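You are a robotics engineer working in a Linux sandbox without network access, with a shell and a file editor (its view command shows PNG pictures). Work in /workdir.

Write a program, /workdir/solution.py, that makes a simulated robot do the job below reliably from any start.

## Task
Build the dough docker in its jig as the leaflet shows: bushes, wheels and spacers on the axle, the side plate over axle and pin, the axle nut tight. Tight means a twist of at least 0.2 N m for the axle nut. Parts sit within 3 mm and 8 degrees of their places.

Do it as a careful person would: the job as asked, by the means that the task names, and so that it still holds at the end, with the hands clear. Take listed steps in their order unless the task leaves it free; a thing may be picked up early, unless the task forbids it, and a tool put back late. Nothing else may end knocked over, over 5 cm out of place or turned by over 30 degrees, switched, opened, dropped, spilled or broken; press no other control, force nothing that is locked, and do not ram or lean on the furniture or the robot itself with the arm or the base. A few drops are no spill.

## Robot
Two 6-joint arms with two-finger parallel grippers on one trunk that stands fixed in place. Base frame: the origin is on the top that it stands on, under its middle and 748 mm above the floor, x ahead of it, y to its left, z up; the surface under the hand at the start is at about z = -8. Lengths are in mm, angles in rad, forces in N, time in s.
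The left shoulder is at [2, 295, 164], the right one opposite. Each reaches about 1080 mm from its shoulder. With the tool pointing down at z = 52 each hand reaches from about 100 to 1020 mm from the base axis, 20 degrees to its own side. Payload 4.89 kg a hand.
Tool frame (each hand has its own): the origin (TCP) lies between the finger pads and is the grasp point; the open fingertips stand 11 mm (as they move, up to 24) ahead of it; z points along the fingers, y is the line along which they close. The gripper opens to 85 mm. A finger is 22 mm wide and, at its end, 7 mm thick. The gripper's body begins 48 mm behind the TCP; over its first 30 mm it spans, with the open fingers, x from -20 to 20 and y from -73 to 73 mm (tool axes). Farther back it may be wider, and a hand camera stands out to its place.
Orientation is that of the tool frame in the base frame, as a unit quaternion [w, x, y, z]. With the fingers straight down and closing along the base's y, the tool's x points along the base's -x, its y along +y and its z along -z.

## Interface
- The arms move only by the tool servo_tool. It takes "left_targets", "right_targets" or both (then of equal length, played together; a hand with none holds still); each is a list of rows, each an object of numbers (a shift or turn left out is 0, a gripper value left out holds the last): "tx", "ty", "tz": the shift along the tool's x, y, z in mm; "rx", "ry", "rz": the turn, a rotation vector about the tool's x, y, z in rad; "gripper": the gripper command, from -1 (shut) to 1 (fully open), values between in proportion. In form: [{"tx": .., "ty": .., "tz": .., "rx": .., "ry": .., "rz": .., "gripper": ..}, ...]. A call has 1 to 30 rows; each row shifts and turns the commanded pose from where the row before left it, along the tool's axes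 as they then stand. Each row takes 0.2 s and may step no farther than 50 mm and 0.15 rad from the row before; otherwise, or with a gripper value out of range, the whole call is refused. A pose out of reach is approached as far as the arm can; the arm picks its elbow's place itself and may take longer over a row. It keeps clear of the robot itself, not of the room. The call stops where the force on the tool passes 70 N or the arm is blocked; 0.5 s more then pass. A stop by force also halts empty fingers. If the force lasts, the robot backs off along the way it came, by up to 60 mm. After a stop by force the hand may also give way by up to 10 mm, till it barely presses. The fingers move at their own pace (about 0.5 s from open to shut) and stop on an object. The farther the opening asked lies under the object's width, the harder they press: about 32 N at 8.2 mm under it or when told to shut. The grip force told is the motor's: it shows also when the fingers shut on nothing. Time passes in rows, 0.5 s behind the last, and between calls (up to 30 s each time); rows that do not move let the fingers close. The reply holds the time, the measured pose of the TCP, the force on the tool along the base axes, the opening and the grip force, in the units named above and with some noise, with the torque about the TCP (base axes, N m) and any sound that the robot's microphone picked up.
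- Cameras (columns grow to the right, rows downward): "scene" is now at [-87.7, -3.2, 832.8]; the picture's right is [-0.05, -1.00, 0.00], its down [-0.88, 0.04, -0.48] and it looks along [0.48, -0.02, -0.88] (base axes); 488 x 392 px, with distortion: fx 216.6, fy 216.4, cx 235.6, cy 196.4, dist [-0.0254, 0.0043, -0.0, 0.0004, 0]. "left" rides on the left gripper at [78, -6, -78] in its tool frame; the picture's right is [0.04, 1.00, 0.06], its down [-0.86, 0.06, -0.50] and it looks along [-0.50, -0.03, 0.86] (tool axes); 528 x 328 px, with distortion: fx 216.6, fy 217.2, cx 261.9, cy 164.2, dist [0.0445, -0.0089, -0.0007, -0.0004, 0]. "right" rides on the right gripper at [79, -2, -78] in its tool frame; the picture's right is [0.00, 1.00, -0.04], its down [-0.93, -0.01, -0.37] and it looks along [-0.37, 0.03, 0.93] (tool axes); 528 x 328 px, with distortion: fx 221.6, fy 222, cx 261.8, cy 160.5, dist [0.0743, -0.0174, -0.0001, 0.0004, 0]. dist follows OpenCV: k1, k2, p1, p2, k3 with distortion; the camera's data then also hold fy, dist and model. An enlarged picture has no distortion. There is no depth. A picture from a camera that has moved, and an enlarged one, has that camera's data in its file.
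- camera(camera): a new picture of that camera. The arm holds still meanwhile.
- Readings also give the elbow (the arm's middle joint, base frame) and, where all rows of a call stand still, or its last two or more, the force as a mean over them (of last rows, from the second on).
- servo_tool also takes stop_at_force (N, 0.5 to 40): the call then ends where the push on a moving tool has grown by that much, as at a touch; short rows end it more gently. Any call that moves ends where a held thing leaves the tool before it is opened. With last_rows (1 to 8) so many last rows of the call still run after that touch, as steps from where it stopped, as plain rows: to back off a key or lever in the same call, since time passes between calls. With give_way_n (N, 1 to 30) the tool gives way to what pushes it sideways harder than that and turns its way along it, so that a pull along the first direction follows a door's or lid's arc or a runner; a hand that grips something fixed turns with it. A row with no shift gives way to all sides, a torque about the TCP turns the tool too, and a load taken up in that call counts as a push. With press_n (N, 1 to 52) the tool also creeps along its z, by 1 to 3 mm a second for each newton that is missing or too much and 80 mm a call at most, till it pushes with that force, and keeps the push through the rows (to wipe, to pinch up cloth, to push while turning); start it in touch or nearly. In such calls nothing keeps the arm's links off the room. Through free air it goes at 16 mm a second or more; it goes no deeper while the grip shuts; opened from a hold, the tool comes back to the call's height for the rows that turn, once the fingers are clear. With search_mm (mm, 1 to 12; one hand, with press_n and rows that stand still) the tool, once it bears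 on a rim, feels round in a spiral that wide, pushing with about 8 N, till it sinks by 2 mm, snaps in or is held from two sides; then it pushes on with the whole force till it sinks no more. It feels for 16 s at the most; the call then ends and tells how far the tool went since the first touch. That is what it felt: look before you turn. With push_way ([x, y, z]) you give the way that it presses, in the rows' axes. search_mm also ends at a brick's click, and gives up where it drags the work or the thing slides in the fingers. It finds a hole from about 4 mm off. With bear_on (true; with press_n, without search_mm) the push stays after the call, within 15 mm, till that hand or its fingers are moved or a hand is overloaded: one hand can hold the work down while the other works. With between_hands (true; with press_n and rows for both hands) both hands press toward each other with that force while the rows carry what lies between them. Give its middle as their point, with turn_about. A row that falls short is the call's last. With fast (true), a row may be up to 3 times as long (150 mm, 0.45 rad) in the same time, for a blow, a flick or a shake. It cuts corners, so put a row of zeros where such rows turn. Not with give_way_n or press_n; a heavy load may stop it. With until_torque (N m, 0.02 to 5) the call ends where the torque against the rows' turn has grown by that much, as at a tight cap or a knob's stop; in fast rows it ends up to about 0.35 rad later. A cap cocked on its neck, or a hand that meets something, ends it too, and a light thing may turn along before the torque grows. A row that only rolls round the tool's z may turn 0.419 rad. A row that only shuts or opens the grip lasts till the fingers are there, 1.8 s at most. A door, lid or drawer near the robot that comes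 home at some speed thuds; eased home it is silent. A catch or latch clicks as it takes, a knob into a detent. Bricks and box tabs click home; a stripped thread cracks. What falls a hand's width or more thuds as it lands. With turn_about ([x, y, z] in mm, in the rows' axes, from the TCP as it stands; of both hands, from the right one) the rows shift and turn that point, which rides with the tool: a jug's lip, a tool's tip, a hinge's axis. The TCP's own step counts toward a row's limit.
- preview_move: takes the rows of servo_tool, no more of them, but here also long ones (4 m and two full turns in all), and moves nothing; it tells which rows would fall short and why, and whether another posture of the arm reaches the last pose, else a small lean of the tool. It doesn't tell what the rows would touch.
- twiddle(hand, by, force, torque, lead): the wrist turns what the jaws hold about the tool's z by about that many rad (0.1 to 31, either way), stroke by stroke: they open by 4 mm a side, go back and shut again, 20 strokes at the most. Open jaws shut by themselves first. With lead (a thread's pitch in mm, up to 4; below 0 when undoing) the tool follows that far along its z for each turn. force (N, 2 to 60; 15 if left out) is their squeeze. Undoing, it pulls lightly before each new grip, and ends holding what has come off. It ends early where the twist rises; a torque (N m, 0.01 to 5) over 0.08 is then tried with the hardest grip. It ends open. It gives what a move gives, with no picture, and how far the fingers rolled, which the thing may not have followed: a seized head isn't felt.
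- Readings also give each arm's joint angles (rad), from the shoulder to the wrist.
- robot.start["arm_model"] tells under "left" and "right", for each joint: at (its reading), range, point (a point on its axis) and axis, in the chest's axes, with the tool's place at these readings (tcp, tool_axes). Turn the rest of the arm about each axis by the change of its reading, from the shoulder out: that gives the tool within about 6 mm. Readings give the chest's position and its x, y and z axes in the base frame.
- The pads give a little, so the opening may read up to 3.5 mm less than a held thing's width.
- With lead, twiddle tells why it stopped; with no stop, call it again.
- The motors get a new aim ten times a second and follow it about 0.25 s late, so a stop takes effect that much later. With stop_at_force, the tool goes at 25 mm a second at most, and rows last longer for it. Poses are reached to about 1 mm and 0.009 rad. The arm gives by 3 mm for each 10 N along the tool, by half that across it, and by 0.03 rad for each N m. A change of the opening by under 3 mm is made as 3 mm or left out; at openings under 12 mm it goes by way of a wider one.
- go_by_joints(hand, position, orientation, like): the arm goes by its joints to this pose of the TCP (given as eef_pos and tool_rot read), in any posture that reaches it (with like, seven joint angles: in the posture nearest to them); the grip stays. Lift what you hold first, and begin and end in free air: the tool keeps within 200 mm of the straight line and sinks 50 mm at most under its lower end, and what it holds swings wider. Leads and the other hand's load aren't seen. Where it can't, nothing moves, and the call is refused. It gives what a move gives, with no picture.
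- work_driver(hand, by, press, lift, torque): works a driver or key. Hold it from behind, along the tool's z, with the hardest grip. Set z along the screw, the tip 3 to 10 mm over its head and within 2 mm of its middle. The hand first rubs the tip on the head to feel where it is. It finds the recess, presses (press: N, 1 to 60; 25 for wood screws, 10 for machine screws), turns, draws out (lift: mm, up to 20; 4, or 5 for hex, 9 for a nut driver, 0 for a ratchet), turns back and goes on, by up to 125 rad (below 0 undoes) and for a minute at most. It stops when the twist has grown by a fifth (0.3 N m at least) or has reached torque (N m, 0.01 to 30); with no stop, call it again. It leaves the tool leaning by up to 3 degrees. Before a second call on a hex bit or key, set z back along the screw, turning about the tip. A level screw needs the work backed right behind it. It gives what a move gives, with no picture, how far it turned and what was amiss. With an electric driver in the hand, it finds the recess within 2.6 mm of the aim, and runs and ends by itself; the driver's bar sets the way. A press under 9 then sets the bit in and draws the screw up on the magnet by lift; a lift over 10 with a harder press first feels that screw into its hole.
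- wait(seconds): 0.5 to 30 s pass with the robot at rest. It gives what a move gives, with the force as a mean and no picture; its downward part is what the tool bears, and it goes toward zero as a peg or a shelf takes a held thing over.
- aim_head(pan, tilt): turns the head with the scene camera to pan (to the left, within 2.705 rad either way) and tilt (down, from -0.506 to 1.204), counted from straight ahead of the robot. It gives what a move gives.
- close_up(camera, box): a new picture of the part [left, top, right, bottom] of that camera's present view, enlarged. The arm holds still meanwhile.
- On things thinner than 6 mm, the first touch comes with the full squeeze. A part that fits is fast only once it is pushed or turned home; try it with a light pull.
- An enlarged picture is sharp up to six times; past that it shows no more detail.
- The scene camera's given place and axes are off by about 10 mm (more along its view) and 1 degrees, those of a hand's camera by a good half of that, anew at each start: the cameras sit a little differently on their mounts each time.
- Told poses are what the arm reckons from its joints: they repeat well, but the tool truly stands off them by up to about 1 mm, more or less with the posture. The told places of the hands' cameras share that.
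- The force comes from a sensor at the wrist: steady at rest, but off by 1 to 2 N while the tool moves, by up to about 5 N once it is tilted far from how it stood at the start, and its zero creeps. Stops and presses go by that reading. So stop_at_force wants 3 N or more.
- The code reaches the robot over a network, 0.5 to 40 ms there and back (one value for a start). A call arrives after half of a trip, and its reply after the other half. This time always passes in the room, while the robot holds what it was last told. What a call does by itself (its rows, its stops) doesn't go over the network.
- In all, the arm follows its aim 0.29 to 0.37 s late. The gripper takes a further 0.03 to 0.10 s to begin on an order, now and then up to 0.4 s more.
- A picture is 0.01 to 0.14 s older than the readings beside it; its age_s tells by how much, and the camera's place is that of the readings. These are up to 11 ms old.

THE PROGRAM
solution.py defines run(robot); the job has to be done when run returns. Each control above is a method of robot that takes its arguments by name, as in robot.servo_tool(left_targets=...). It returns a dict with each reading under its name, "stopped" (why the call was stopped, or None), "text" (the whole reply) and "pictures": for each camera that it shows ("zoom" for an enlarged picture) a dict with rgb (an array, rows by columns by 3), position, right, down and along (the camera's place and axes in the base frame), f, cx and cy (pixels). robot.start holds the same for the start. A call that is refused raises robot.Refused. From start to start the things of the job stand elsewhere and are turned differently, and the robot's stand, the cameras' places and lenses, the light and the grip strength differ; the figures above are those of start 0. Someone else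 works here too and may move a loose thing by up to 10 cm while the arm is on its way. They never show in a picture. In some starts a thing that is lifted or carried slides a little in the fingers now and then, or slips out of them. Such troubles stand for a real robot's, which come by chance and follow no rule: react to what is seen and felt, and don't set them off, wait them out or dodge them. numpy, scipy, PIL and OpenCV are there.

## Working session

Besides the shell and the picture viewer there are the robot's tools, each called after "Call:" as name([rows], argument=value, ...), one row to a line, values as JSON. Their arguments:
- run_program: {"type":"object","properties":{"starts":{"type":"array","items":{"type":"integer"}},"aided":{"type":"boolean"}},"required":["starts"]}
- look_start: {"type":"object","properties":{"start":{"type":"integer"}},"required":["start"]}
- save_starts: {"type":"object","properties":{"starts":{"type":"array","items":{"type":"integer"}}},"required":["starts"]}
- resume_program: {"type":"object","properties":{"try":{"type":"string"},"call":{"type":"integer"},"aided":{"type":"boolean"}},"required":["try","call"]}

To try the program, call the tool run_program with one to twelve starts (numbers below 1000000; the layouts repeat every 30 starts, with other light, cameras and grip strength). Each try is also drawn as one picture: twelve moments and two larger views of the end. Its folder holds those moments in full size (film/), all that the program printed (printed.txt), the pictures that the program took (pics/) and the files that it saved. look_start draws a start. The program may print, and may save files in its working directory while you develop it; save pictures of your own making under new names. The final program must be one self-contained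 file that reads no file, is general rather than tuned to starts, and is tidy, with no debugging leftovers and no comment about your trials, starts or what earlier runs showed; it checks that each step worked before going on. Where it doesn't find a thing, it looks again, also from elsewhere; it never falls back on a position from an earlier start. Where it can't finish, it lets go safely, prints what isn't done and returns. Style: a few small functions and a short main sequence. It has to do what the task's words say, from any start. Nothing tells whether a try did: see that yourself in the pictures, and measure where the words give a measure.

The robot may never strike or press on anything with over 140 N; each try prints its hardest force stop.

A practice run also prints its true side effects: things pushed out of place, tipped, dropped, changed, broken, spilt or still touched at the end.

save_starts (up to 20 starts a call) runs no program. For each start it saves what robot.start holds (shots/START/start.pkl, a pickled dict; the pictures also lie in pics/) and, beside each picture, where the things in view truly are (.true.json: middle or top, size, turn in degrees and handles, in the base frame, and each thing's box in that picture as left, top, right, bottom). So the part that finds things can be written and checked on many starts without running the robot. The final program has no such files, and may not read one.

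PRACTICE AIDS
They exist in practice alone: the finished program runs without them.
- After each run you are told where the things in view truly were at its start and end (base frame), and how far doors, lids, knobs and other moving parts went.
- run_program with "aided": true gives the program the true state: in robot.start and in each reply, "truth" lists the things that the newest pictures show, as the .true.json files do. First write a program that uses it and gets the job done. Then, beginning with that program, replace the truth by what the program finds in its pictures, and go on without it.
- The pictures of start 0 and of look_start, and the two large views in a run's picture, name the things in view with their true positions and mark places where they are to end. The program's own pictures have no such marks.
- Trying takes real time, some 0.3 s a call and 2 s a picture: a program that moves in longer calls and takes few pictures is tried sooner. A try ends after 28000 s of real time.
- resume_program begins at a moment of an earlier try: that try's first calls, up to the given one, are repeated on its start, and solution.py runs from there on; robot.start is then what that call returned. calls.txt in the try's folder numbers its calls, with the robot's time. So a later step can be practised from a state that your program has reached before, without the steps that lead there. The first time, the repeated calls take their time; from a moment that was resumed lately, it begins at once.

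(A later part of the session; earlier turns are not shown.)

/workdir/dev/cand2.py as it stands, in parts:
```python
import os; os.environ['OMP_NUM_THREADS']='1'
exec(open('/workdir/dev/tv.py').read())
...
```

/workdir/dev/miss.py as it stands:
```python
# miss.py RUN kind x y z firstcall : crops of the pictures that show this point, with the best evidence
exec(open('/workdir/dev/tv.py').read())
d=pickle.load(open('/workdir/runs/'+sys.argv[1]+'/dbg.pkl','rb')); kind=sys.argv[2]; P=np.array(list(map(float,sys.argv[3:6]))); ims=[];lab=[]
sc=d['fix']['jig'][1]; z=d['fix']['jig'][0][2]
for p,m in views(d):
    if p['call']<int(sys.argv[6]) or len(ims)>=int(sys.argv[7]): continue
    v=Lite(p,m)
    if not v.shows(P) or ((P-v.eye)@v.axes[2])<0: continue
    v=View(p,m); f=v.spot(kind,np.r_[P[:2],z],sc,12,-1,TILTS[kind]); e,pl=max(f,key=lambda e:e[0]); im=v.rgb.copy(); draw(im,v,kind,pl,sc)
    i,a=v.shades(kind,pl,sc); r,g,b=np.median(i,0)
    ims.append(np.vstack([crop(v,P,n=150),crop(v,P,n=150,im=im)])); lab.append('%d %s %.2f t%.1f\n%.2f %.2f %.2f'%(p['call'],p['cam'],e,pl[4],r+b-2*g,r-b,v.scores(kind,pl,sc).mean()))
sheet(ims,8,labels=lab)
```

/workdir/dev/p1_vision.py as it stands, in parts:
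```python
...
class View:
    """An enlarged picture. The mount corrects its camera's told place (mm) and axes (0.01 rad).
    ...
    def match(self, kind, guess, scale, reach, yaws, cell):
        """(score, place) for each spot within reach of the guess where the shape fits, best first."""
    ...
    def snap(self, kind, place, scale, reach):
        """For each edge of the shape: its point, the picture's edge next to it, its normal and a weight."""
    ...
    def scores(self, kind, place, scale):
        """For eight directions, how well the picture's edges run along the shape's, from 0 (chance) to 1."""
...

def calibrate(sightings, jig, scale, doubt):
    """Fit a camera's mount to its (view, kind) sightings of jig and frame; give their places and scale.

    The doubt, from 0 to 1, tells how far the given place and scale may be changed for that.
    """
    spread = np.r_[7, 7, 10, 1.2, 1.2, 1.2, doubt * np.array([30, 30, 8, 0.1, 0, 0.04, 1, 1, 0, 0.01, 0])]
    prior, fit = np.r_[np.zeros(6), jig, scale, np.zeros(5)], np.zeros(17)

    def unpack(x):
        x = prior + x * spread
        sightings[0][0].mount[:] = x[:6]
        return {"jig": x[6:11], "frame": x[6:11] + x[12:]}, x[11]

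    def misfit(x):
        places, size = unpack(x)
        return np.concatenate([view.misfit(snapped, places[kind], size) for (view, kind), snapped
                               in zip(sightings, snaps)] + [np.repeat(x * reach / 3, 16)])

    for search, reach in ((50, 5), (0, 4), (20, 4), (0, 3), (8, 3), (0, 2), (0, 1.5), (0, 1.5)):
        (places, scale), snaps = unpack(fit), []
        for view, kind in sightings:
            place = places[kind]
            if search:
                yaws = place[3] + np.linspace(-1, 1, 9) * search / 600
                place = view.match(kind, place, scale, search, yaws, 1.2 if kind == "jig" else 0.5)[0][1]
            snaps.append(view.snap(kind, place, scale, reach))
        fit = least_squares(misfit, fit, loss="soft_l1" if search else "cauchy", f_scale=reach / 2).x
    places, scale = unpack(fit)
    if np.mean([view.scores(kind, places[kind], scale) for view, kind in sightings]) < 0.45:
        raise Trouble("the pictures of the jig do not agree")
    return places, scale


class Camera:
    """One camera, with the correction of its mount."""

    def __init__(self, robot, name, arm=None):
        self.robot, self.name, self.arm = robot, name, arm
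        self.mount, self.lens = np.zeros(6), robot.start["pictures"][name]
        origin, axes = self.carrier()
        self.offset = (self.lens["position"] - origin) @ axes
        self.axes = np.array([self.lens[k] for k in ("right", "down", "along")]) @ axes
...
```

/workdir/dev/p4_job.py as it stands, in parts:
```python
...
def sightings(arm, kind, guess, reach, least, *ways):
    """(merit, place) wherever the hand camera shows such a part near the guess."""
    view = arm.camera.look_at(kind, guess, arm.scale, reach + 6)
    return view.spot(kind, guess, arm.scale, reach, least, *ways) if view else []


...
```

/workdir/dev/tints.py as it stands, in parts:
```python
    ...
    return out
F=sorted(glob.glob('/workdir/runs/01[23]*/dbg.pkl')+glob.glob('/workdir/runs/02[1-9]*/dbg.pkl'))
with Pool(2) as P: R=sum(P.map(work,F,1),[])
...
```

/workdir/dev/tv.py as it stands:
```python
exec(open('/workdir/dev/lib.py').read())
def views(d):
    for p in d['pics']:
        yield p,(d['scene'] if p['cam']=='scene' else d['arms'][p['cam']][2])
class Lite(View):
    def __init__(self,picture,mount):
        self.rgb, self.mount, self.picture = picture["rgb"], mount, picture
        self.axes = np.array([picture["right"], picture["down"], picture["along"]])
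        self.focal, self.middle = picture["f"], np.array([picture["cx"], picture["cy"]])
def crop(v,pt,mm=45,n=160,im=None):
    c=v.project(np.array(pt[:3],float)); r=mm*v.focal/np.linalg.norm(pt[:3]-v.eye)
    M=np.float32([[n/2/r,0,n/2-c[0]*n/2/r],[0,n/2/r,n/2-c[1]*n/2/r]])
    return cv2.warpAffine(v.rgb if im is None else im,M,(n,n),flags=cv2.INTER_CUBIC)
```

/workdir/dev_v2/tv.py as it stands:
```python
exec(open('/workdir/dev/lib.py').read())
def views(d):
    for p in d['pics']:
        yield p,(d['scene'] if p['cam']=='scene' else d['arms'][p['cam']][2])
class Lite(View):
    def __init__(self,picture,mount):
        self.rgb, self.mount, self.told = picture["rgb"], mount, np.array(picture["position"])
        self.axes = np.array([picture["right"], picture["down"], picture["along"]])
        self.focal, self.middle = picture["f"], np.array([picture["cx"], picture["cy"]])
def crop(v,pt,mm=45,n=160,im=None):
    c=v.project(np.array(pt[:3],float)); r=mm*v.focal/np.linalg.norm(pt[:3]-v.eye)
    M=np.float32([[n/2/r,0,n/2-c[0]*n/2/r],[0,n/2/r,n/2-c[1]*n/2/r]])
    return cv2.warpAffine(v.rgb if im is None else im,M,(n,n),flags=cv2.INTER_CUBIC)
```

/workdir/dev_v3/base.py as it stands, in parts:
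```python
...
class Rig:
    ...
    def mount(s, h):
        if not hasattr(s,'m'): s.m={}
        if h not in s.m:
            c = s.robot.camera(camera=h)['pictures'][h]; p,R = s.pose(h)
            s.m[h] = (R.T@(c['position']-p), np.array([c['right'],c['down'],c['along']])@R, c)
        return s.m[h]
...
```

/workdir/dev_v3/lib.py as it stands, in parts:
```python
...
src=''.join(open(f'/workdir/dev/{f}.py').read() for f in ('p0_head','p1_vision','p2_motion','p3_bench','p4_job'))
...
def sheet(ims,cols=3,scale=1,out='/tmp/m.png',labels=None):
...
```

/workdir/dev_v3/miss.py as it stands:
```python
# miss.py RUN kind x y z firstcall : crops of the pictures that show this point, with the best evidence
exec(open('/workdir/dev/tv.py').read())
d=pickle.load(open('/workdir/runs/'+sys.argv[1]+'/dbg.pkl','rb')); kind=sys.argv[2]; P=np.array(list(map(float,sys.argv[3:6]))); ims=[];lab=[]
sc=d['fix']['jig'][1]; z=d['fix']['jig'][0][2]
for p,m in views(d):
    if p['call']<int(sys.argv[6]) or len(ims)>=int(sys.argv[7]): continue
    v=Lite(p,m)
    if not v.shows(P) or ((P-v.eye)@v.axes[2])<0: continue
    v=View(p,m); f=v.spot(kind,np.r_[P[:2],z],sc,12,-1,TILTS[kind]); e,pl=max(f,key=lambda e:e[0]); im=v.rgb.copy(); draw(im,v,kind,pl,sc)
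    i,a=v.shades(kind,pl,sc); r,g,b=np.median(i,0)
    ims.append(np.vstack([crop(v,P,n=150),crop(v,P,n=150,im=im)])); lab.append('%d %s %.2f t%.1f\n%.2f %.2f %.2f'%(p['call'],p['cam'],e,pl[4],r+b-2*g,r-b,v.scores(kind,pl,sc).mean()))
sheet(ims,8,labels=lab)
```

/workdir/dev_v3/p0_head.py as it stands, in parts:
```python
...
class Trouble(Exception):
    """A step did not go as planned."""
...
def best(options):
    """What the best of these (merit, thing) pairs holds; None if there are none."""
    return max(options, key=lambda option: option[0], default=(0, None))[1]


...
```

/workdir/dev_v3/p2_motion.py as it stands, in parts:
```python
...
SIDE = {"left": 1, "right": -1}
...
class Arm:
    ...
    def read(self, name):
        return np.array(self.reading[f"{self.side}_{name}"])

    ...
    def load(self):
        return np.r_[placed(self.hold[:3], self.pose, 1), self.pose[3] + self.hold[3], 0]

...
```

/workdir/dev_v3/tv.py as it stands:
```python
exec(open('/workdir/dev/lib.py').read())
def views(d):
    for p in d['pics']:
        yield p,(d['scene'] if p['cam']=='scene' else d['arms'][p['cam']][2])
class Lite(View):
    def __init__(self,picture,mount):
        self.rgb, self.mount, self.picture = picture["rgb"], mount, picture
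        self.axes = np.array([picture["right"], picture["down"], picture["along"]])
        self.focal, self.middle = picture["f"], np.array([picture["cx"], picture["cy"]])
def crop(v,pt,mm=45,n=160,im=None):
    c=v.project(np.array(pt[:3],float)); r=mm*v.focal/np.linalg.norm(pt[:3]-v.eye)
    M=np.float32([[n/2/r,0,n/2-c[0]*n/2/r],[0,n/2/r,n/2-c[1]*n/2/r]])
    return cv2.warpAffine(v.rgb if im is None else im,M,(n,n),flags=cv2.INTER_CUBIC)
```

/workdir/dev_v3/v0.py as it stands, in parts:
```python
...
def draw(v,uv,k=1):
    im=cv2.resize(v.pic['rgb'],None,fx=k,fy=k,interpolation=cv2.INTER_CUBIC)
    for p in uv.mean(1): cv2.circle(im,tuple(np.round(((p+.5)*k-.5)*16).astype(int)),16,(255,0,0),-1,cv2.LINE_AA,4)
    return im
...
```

```bash
cd /workdir/dev; N=$(grep -B1 "slipped" ../runs/022_start64/log.txt | grep servo | awk '{print $1}' | tail -1); grep -B1 "slipped" ../runs/022_start64/log.txt | grep servo | cut -c1-150; python3 miss.py 022_start64 spacer 321 -33 38 $N 8
```

```text
Traceback (most recent call last):
  File "/workdir/dev/miss.py", line 6, in <module>
    if p['call']<int(sys.argv[6]) or len(ims)>=int(sys.argv[7]): continue
                                                   ~~~~~~~~^^^
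IndexError: list index out of range
```

View /tmp/m.png

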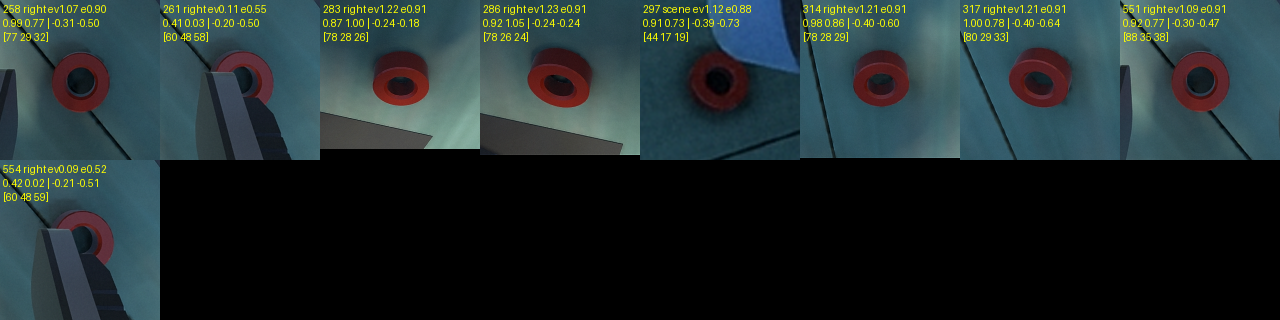

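```bash
cd /workdir/dev; for r in ../runs/02[12]*; do echo -n "${r:8} "; grep "^FIX" $r/log.txt | sed "s/.*} //; s/np.float64(\(0.[0-9][0-9][0-9]\)[0-9]*)/\1/g; s/'//g; s/ 0.00\]/]/g"; done; grep -c "do not agree" ../runs/02[12]*/log.txt | tr '\n' ' ' | sed 's/..\/runs\///g; s/\/log.txt//g'; cat > cv.py <<'EOF'
# cv.py RUN side : calibration overlays
exec(open('/workdir/dev/tv.py').read())
d=pickle.load(open('/workdir/runs/'+sys.argv[1]+'/dbg.pkl','rb')); side=sys.argv[2]; frame,sc,m=d['arms'][side]
P=[p for p in d['pics'] if p['cam']==side][(side=='left'):][:12]; ims=[];lab=[]
for i,p in enumerate(P):
    v=View(p,m); k=('jig','frame')[i%2]; im=v.rgb.copy(); draw(im,v,k,frame,sc); ims.append(im); lab.append('%d %.2f'%(p['call'],v.scores(k,frame,sc).mean()))
sheet(ims,4,0.65,labels=lab); print(lab)
EOF
python3 cv.py 022_start64 right
```

```text
021_start32 [([280.1 -75.9 -4.3 -0.19], 0.951, [1.5 0.2 -3.6 -0.48 -0.85 0.31]), ([279.2 -76.3 -4.9 -0.19], 0.952, [4.8 -0.8 4.0 0.28 0.04 0.41])]
021_start36 [([271.0 101.0 -8.5 -0.25], 0.944, [1.6 3.6 0.3 0.60 0.19 0.50]), ([271.3 101.0 -8.0 -0.25], 0.942, [0.4 2.6 -10.7 -0.55 0.13 0.86])]
021_start37 [([252.8 -30.4 0.1 0.10], 0.990, [-0.0 -1.8 -6.5 -0.06 -0.53 1.51]), ([253.1 -29.5 -0.8 0.10], 0.996, [1.3 -0.6 6.9 -0.64 -0.50 0.86])]
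021_start39 [([295.0 -44.7 -3.3 -0.17], 0.960, [-0.8 3.4 -6.6 -1.26 -0.72 0.37]), ([295.0 -44.6 -2.6 -0.17], 0.956, [-3.3 0.8 -4.9 0.38 -0.26 0.36])]
021_start40 [([274.7 52.1 -0.3 0.16], 0.938, [0.9 3.5 -3.2 0.57 -0.18 0.06]), ([274.6 51.6 -0.5 0.17], 0.944, [-3.6 2.3 -3.4 -0.40 0.25])]
021_start41 [([261.7 -12.5 -4.7 0.10], 0.987, [-2.6 3.2 2.8 0.11 -0.48 -1.30]), ([261.3 -13.0 -5.7 0.10], 0.993, [0.3 3.8 -0.5 -0.84 0.20 -0.12])]
022_start0 [([251.7 -61.8 -8.7 -0.11], 0.964, [-3.4 -3.9 5.7 0.60 0.45 -0.22]), ([251.5 -61.8 -7.8 -0.10], 0.965, [-7.5 5.3 -3.5 -1.39 -1.05 -0.56])]
022_start3 [([269.7 -62.4 -3.6 0.01], 0.978, [1.4 1.5 -3.5 0.27 0.23 -0.39]), ([269.4 -62.7 -5.3 0.03], 0.983, [-0.2 4.2 2.0 0.41 -0.09 0.98])]
022_start35 [([182.3 -76.1 -5.5 -0.04], 0.995, [2.7 0.7 -1.6 -0.45 -0.44 0.63]), ([182.2 -75.9 -4.9 -0.04], 0.994, [-1.1 4.5 -5.1 -1.72 0.77 -0.27])]
022_start38 [([305.1 -48.7 -1.0 0.06], 0.960, [0.4 3.2 5.3 -0.84 -0.05 0.39]), ([304.9 -49.2 -1.7 0.06], 0.956, [0.2 1.0 11.1 0.42 0.66 -0.11])]
022_start39 [([294.9 -44.6 -3.3 -0.17], 0.963, [-0.7 3.5 -7.6 -1.21 -0.78 0.24]), ([295.2 -44.6 -3.4 -0.17], 0.960, [-3.1 0.9 -5.1 0.33 -0.23 0.23])]
022_start64 [([287.3 -30.7 -1.6 -0.20], 0.972, [1.9 1.6 -8.5 1.25 -0.31 0.04]), ([289.0 -30.9 2.0 -0.20], 0.951, [0.9 -3.1 14.3 0.96 0.99 -0.14])]
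021_start32:0 021_start36:1 021_start37:0 021_start39:0 021_start40:0 021_start41:0 022_start0:0 022_start3:0 022_start35:0 022_start38:0 022_start39:0 022_start64:0 ['39 0.61', '40 0.56', '43 0.30', '44 0.36', '47 0.21', '48 0.47', '51 0.18', '52 0.25', '55 0.36', '56 0.39', '59 0.46', '60 0.57']
```

View /tmp/m.png

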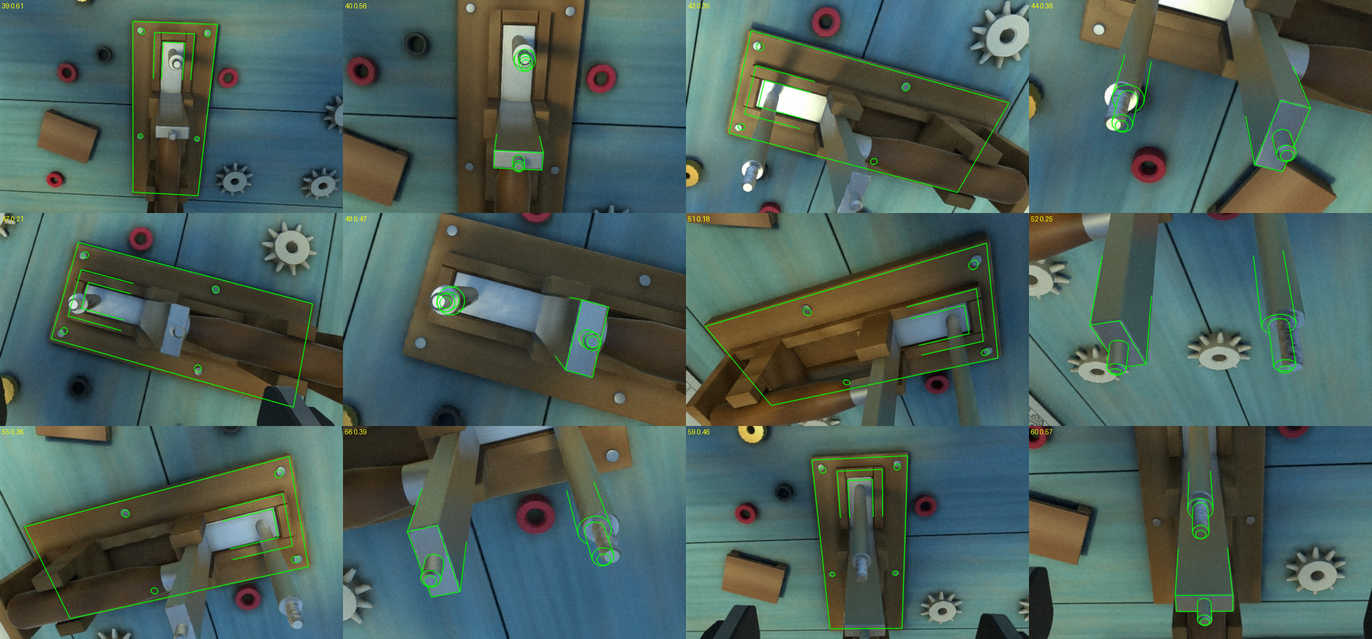

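```bash
cd /workdir/dev; cat > calset.py <<'EOF'
exec(open('/workdir/dev/tv.py').read())
S=[]
for f in sorted(glob.glob('/workdir/runs/01[23]*/dbg.pkl')+glob.glob('/workdir/runs/02[1-9]*/dbg.pkl')):
    d=pickle.load(open(f,'rb'))
    if not d['sights'] or any(a[0] is None for a in d['arms'].values()): continue
    first=d['sights'][0]['call']
    for side in SIDE:
        P=[{k:x for k,x in p.items() if k!='truth'} for p in d['pics'] if p['cam']==side and p['call']<first][(side=='left'):][:12]
        if len(P)==12 and P[1]['call']==P[0]['call']+1: S.append(dict(name=f.split('/')[-2][1:].replace('start','')+side[0],P=P,frame=np.r_[d['arms']['left'][0][:4],0],scale=d['arms']['left'][1]))
pickle.dump(S,open('/workdir/dev/calset.pkl','wb')); print(len(S))
EOF
python3 calset.py; cat > /tmp/t.py <<'EOF'
exec(open('/workdir/dev/tv.py').read())
S=pickle.load(open('/workdir/dev/calset.pkl','rb'))
c=src[src.index('def calibrate'):src.index('class Camera')].replace("f_scale=reach / 2).x\n","f_scale=reach / 2).x\n        pl,sc=unpack(fit); print(search,reach,pl['frame'][:4]-jig[:4],round(sc,3),sightings[0][0].mount,np.mean([view.scores(kind, pl[kind], sc) for view, kind in sightings]).round(2))\n").replace('< 0.45','< 0')
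exec(c)
for n in ('22_64r','21_36l'):
    s=[s for s in S if s['name']==n][0]; m=np.zeros(6); t=time.time(); print(s['scale'])
    calibrate([(View(p,m),('jig','frame')[i%2]) for i,p in enumerate(s['P'])],s['frame'],s['scale'] if n[-1]=='r' else .97,1); print(time.time()-t)
EOF
python3 /tmp/t.py; grep -B1 -A1 "measure_jig" ../runs/021_start36/log.txt | grep -v servo | head
```

```text
34
0.9724093077261197
50 5 [ 3.33  0.56 -0.59  0.01] 0.949 [ 3.79 -5.93 11.21  1.89  1.92  0.57] 0.29
0 4 [ 3.31  0.73 -0.47  0.  ] 0.946 [ 3.7  -4.96 12.92  1.43  1.9   0.66] 0.31
20 4 [ 3.17  0.62  6.14 -0.01] 0.927 [ 2.35 -4.99 14.98  1.87  1.55  0.11] 0.4
0 3 [ 2.86  0.48  5.44 -0.01] 0.934 [ 1.55 -4.58 14.82  1.7   1.22  0.16] 0.43
8 3 [ 0.95  1.07  2.11 -0.01] 0.952 [ 3.52 -4.97 14.02  1.45  1.91 -0.11] 0.44
0 2 [ 0.68  0.96  1.04 -0.01] 0.959 [ 3.29 -5.16 13.43  1.5   1.84 -0.1 ] 0.45
0 1.5 [ 0.54  0.91  0.6  -0.01] 0.962 [ 3.2  -5.27 13.09  1.54  1.83 -0.08] 0.45
0 1.5 [ 0.44  0.88  0.27 -0.01] 0.964 [ 3.13 -5.22 12.84  1.51  1.82 -0.1 ] 0.46
1.9847264289855957
0.9444371313388861
50 5 [ 0.54  0.18 -1.11  0.02] 0.965 [2.06 5.79 2.47 0.09 0.38 0.14] 0.39
0 4 [ 0.61  0.16 -1.    0.01] 0.958 [ 1.92  5.72  3.01 -0.08  0.32  0.31] 0.44
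20 4 [-0.32 -0.   -2.66  0.  ] 0.96 [1.3  3.9  0.46 0.41 0.09 0.41] 0.59
0 3 [ 0.08  0.16 -0.08 -0.  ] 0.945 [1.66 3.7  0.57 0.58 0.18 0.31] 0.66
8 3 [ 0.17  0.2   0.61 -0.  ] 0.942 [1.81 3.63 0.37 0.65 0.22 0.28] 0.67
0 2 [ 0.23  0.19  0.92 -0.  ] 0.94 [1.58 3.78 0.54 0.57 0.11 0.42] 0.67
0 1.5 [ 0.25  0.18  0.96 -0.  ] 0.939 [1.51 3.88 0.55 0.5  0.08 0.49] 0.67
0 1.5 [ 0.26  0.19  1.   -0.  ] 0.939 [1.51 3.91 0.59 0.49 0.08 0.49] 0.67
1.8868086338043213
< find_jig None cpu 0.5
> measure_jig (left)
--
!  measure_jig Trouble('the pictures of the jig do not agree')
> measure_jig (left)
--
< measure_jig None cpu 2.6
> measure_jig (right)
--
< measure_jig None cpu 2.4
```

```bash
cd /workdir/dev; cat > /tmp/e.py <<'EOF'
s=open('/workdir/dev/p1_vision.py').read()
a=s.index('def calibrate('); b=s.index('class Camera')
s=s[:a]+'''def calibrate(sightings, jig, scale, doubt):
    """Fit a camera's mount to its (view, kind) sightings of jig and frame; give their places and scale.

    The doubt, from 0 to 1, tells how far the given place and scale may be changed for that. The fit is made
    several times, each beginning with another half of the sightings, so that false matches are outvoted.
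    """
    spread = np.r_[7, 7, 10, 1.2, 1.2, 1.2, doubt * np.array([30, 30, 8, 0.1, 0, 0.04, 1, 1, 0, 0.01, 0])]
    prior, random = np.r_[np.zeros(6), jig, scale, np.zeros(5)], np.random.default_rng(0)

    def unpack(x):
        x = prior + x * spread
        sightings[0][0].mount[:] = x[:6]
        return {"jig": x[6:11], "frame": x[6:11] + x[12:]}, x[11]

    def misfit(x, snaps, reach):
        places, size = unpack(x)
        return np.concatenate([view.misfit(snapped, places[kind], size) for view, kind, snapped in snaps]
                              + [np.repeat(x * reach / 3, 16)])

    def improve(x, chosen, search, reach):
        (places, size), snaps = unpack(x), []
        for view, kind in chosen:
            place = places[kind]
            if search:
                yaws = place[3] + np.linspace(-1, 1, 9) * search / 600
                place = view.match(kind, place, size, search, yaws, 1.2 if kind == "jig" else 0.5)[0][1]
            snaps.append((view, kind, view.snap(kind, place, size, reach)))
        loss = "soft_l1" if search else "cauchy"
        return least_squares(misfit, x, loss=loss, f_scale=reach / 2, args=(snaps, reach)).x

    fits = [(0, np.zeros(17))]
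    for attempt in range(12):
        half = [sightings[k] for k in random.permutation(len(sightings))[::2]]
        fit = improve(best(fits) * (attempt % 2), half, 50, 5)
        for search, reach in ((20, 4), (0, 4), (8, 3), (0, 3), (0, 2), (0, 1.5), (0, 1.5)):
            fit = improve(fit, sightings, search, reach)
        places, scale = unpack(fit)
        fits.append((np.mean([view.scores(kind, places[kind], scale) for view, kind in sightings]), fit))
    if max(score for score, _ in fits) < 0.5:
        raise Trouble("the pictures of the jig do not agree")
    return unpack(best(fits))


'''+s[b:]
open('/workdir/dev/p1_vision.py','w').write(s)
EOF
python3 /tmp/e.py; cat > caltest.py <<'EOF'
import os; os.environ['OMP_NUM_THREADS']='1'
exec(open('/workdir/dev/tv.py').read())
cv2.setNumThreads(1)
from multiprocessing import Pool
S=pickle.load(open('/workdir/dev/calset.pkl','rb'))
exec(src[src.index('def calibrate'):src.index('class Camera')].replace("return unpack(best(fits))","return *unpack(best(fits)),np.array([f[0] for f in fits[1:]])").replace('< 0.5:','< 0:'))
def work(i):
    s=S[i]; m=np.zeros(6); t=time.time(); r=np.random.default_rng(i); L=s['name'][-1]=='l'
    V=[(View(p,m),('jig','frame')[i%2]) for i,p in enumerate(s['P'])]
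    pl,sc,F=calibrate(V,s['frame']+L*r.normal(0,[6,6,4,.015,0]),.97 if L else s['scale'],1)
    return '%-7s %s %.3f best %.2f hits %2d first %.2f minview %.2f mz %.0f %.0fs'%(s['name'],(pl['frame']-s['frame'])[:3].round(1),sc-s['scale'],F.max(),(F>F.max()-.01).sum(),F[0],min(v.scores(k,pl[k],sc).mean() for v,k in V),m[2],time.time()-t)
with Pool(2) as P: print('\n'.join(P.map(work,range(len(S)),1)))
EOF
python3 caltest.py
```

```text
12_1l   [-0.   0.1  0. ] -0.000 best 0.62 hits 10 first 0.62 minview 0.31 mz -2 16s
12_1r   [-0.2 -0.5  1.5] -0.004 best 0.53 hits  5 first 0.30 minview 0.03 mz -10 16s
12_3l   [-0.1  0.1 -0. ] 0.000 best 0.69 hits 12 first 0.69 minview 0.48 mz -3 16s
12_3r   [-0.2  0.5 -2. ] 0.012 best 0.51 hits  6 first 0.51 minview 0.01 mz 1 16s
12_4l   [-0.1  0.1  0. ] -0.000 best 0.71 hits 12 first 0.71 minview 0.54 mz 0 15s
12_4r   [ 0.1 -0.5  0.1] 0.002 best 0.48 hits  1 first 0.21 minview 0.00 mz 3 18s
13_2l   [ 0.1 -1.4  3.1] -0.022 best 0.71 hits 12 first 0.71 minview 0.58 mz -14 15s
13_2r   [-0.8 -1.3  2.1] -0.015 best 0.70 hits 12 first 0.70 minview 0.59 mz -1 15s
13_6l   [ 0.  -0.1 -0. ] 0.000 best 0.76 hits 12 first 0.76 minview 0.67 mz -4 17s
13_6r   [-0.4  0.  -0.8] 0.002 best 0.74 hits 12 first 0.74 minview 0.64 mz 3 17s
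21_32l  [-0.   0.1 -0. ] 0.000 best 0.70 hits 12 first 0.70 minview 0.55 mz -4 16s
21_32r  [-0.9 -0.3 -0.6] 0.001 best 0.71 hits 12 first 0.71 minview 0.62 mz 4 16s
21_36l  [0.3 0.2 1. ] -0.005 best 0.67 hits  6 first 0.14 minview 0.59 mz 1 18s
21_36r  [ 0.6 -0.1  0.5] -0.002 best 0.69 hits 12 first 0.69 minview 0.58 mz -11 17s
21_37l  [ 0.1 -0.1 -0. ] 0.000 best 0.71 hits 12 first 0.71 minview 0.59 mz -7 16s
21_37r  [ 0.5  1.  -0.9] 0.007 best 0.70 hits 12 first 0.70 minview 0.61 mz 7 16s
21_39l  [ 0.1 -0.1  0. ] 0.000 best 0.70 hits 10 first 0.69 minview 0.60 mz -7 16s
21_39r  [0.2 0.  0.7] -0.003 best 0.71 hits 12 first 0.70 minview 0.61 mz -5 15s
21_40l  [0.  0.1 0. ] -0.000 best 0.71 hits  6 first 0.39 minview 0.59 mz -3 18s
21_40r  [-0.3 -0.4 -0.1] 0.006 best 0.73 hits 12 first 0.73 minview 0.63 mz -3 16s
21_41l  [-0.2 -0.   0. ] -0.000 best 0.72 hits 12 first 0.72 minview 0.60 mz 3 16s
21_41r  [-0.6 -0.5 -1. ] 0.006 best 0.72 hits 12 first 0.72 minview 0.64 mz -1 17s
22_0l   [-0.1 -0.  -0. ] 0.000 best 0.72 hits 12 first 0.72 minview 0.58 mz 6 16s
22_0r   [-0.1  0.   0.9] 0.000 best 0.73 hits 12 first 0.73 minview 0.64 mz -4 16s
22_3l   [-0.3 -0.1 -0. ] -0.000 best 0.70 hits 12 first 0.70 minview 0.57 mz -3 14s
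22_3r   [-0.3 -0.3 -1.6] 0.005 best 0.66 hits 12 first 0.66 minview 0.50 mz 2 15s
22_35l  [-0.1  0.1  0. ] -0.000 best 0.74 hits 12 first 0.74 minview 0.52 mz -2 15s
22_35r  [0.1 0.1 0.6] -0.001 best 0.75 hits 12 first 0.75 minview 0.65 mz -5 16s
22_38l  [-0.  -0.1  0. ] -0.000 best 0.73 hits 12 first 0.73 minview 0.60 mz 5 15s
22_38r  [-0.3 -0.4 -0.8] -0.003 best 0.69 hits 12 first 0.69 minview 0.52 mz 11 15s
22_39l  [ 0.1 -0.1 -0. ] 0.000 best 0.70 hits 12 first 0.70 minview 0.61 mz -8 16s
22_39r  [ 0.4 -0.  -0.1] -0.003 best 0.70 hits 12 first 0.70 minview 0.56 mz -5 16s
22_64l  [ 0.1 -0.1  0. ] 0.000 best 0.75 hits 10 first 0.75 minview 0.60 mz -9 16s
22_64r  [-0.2 -0.  -1.3] 0.007 best 0.71 hits  8 first 0.70 minview 0.59 mz 15 17s
```

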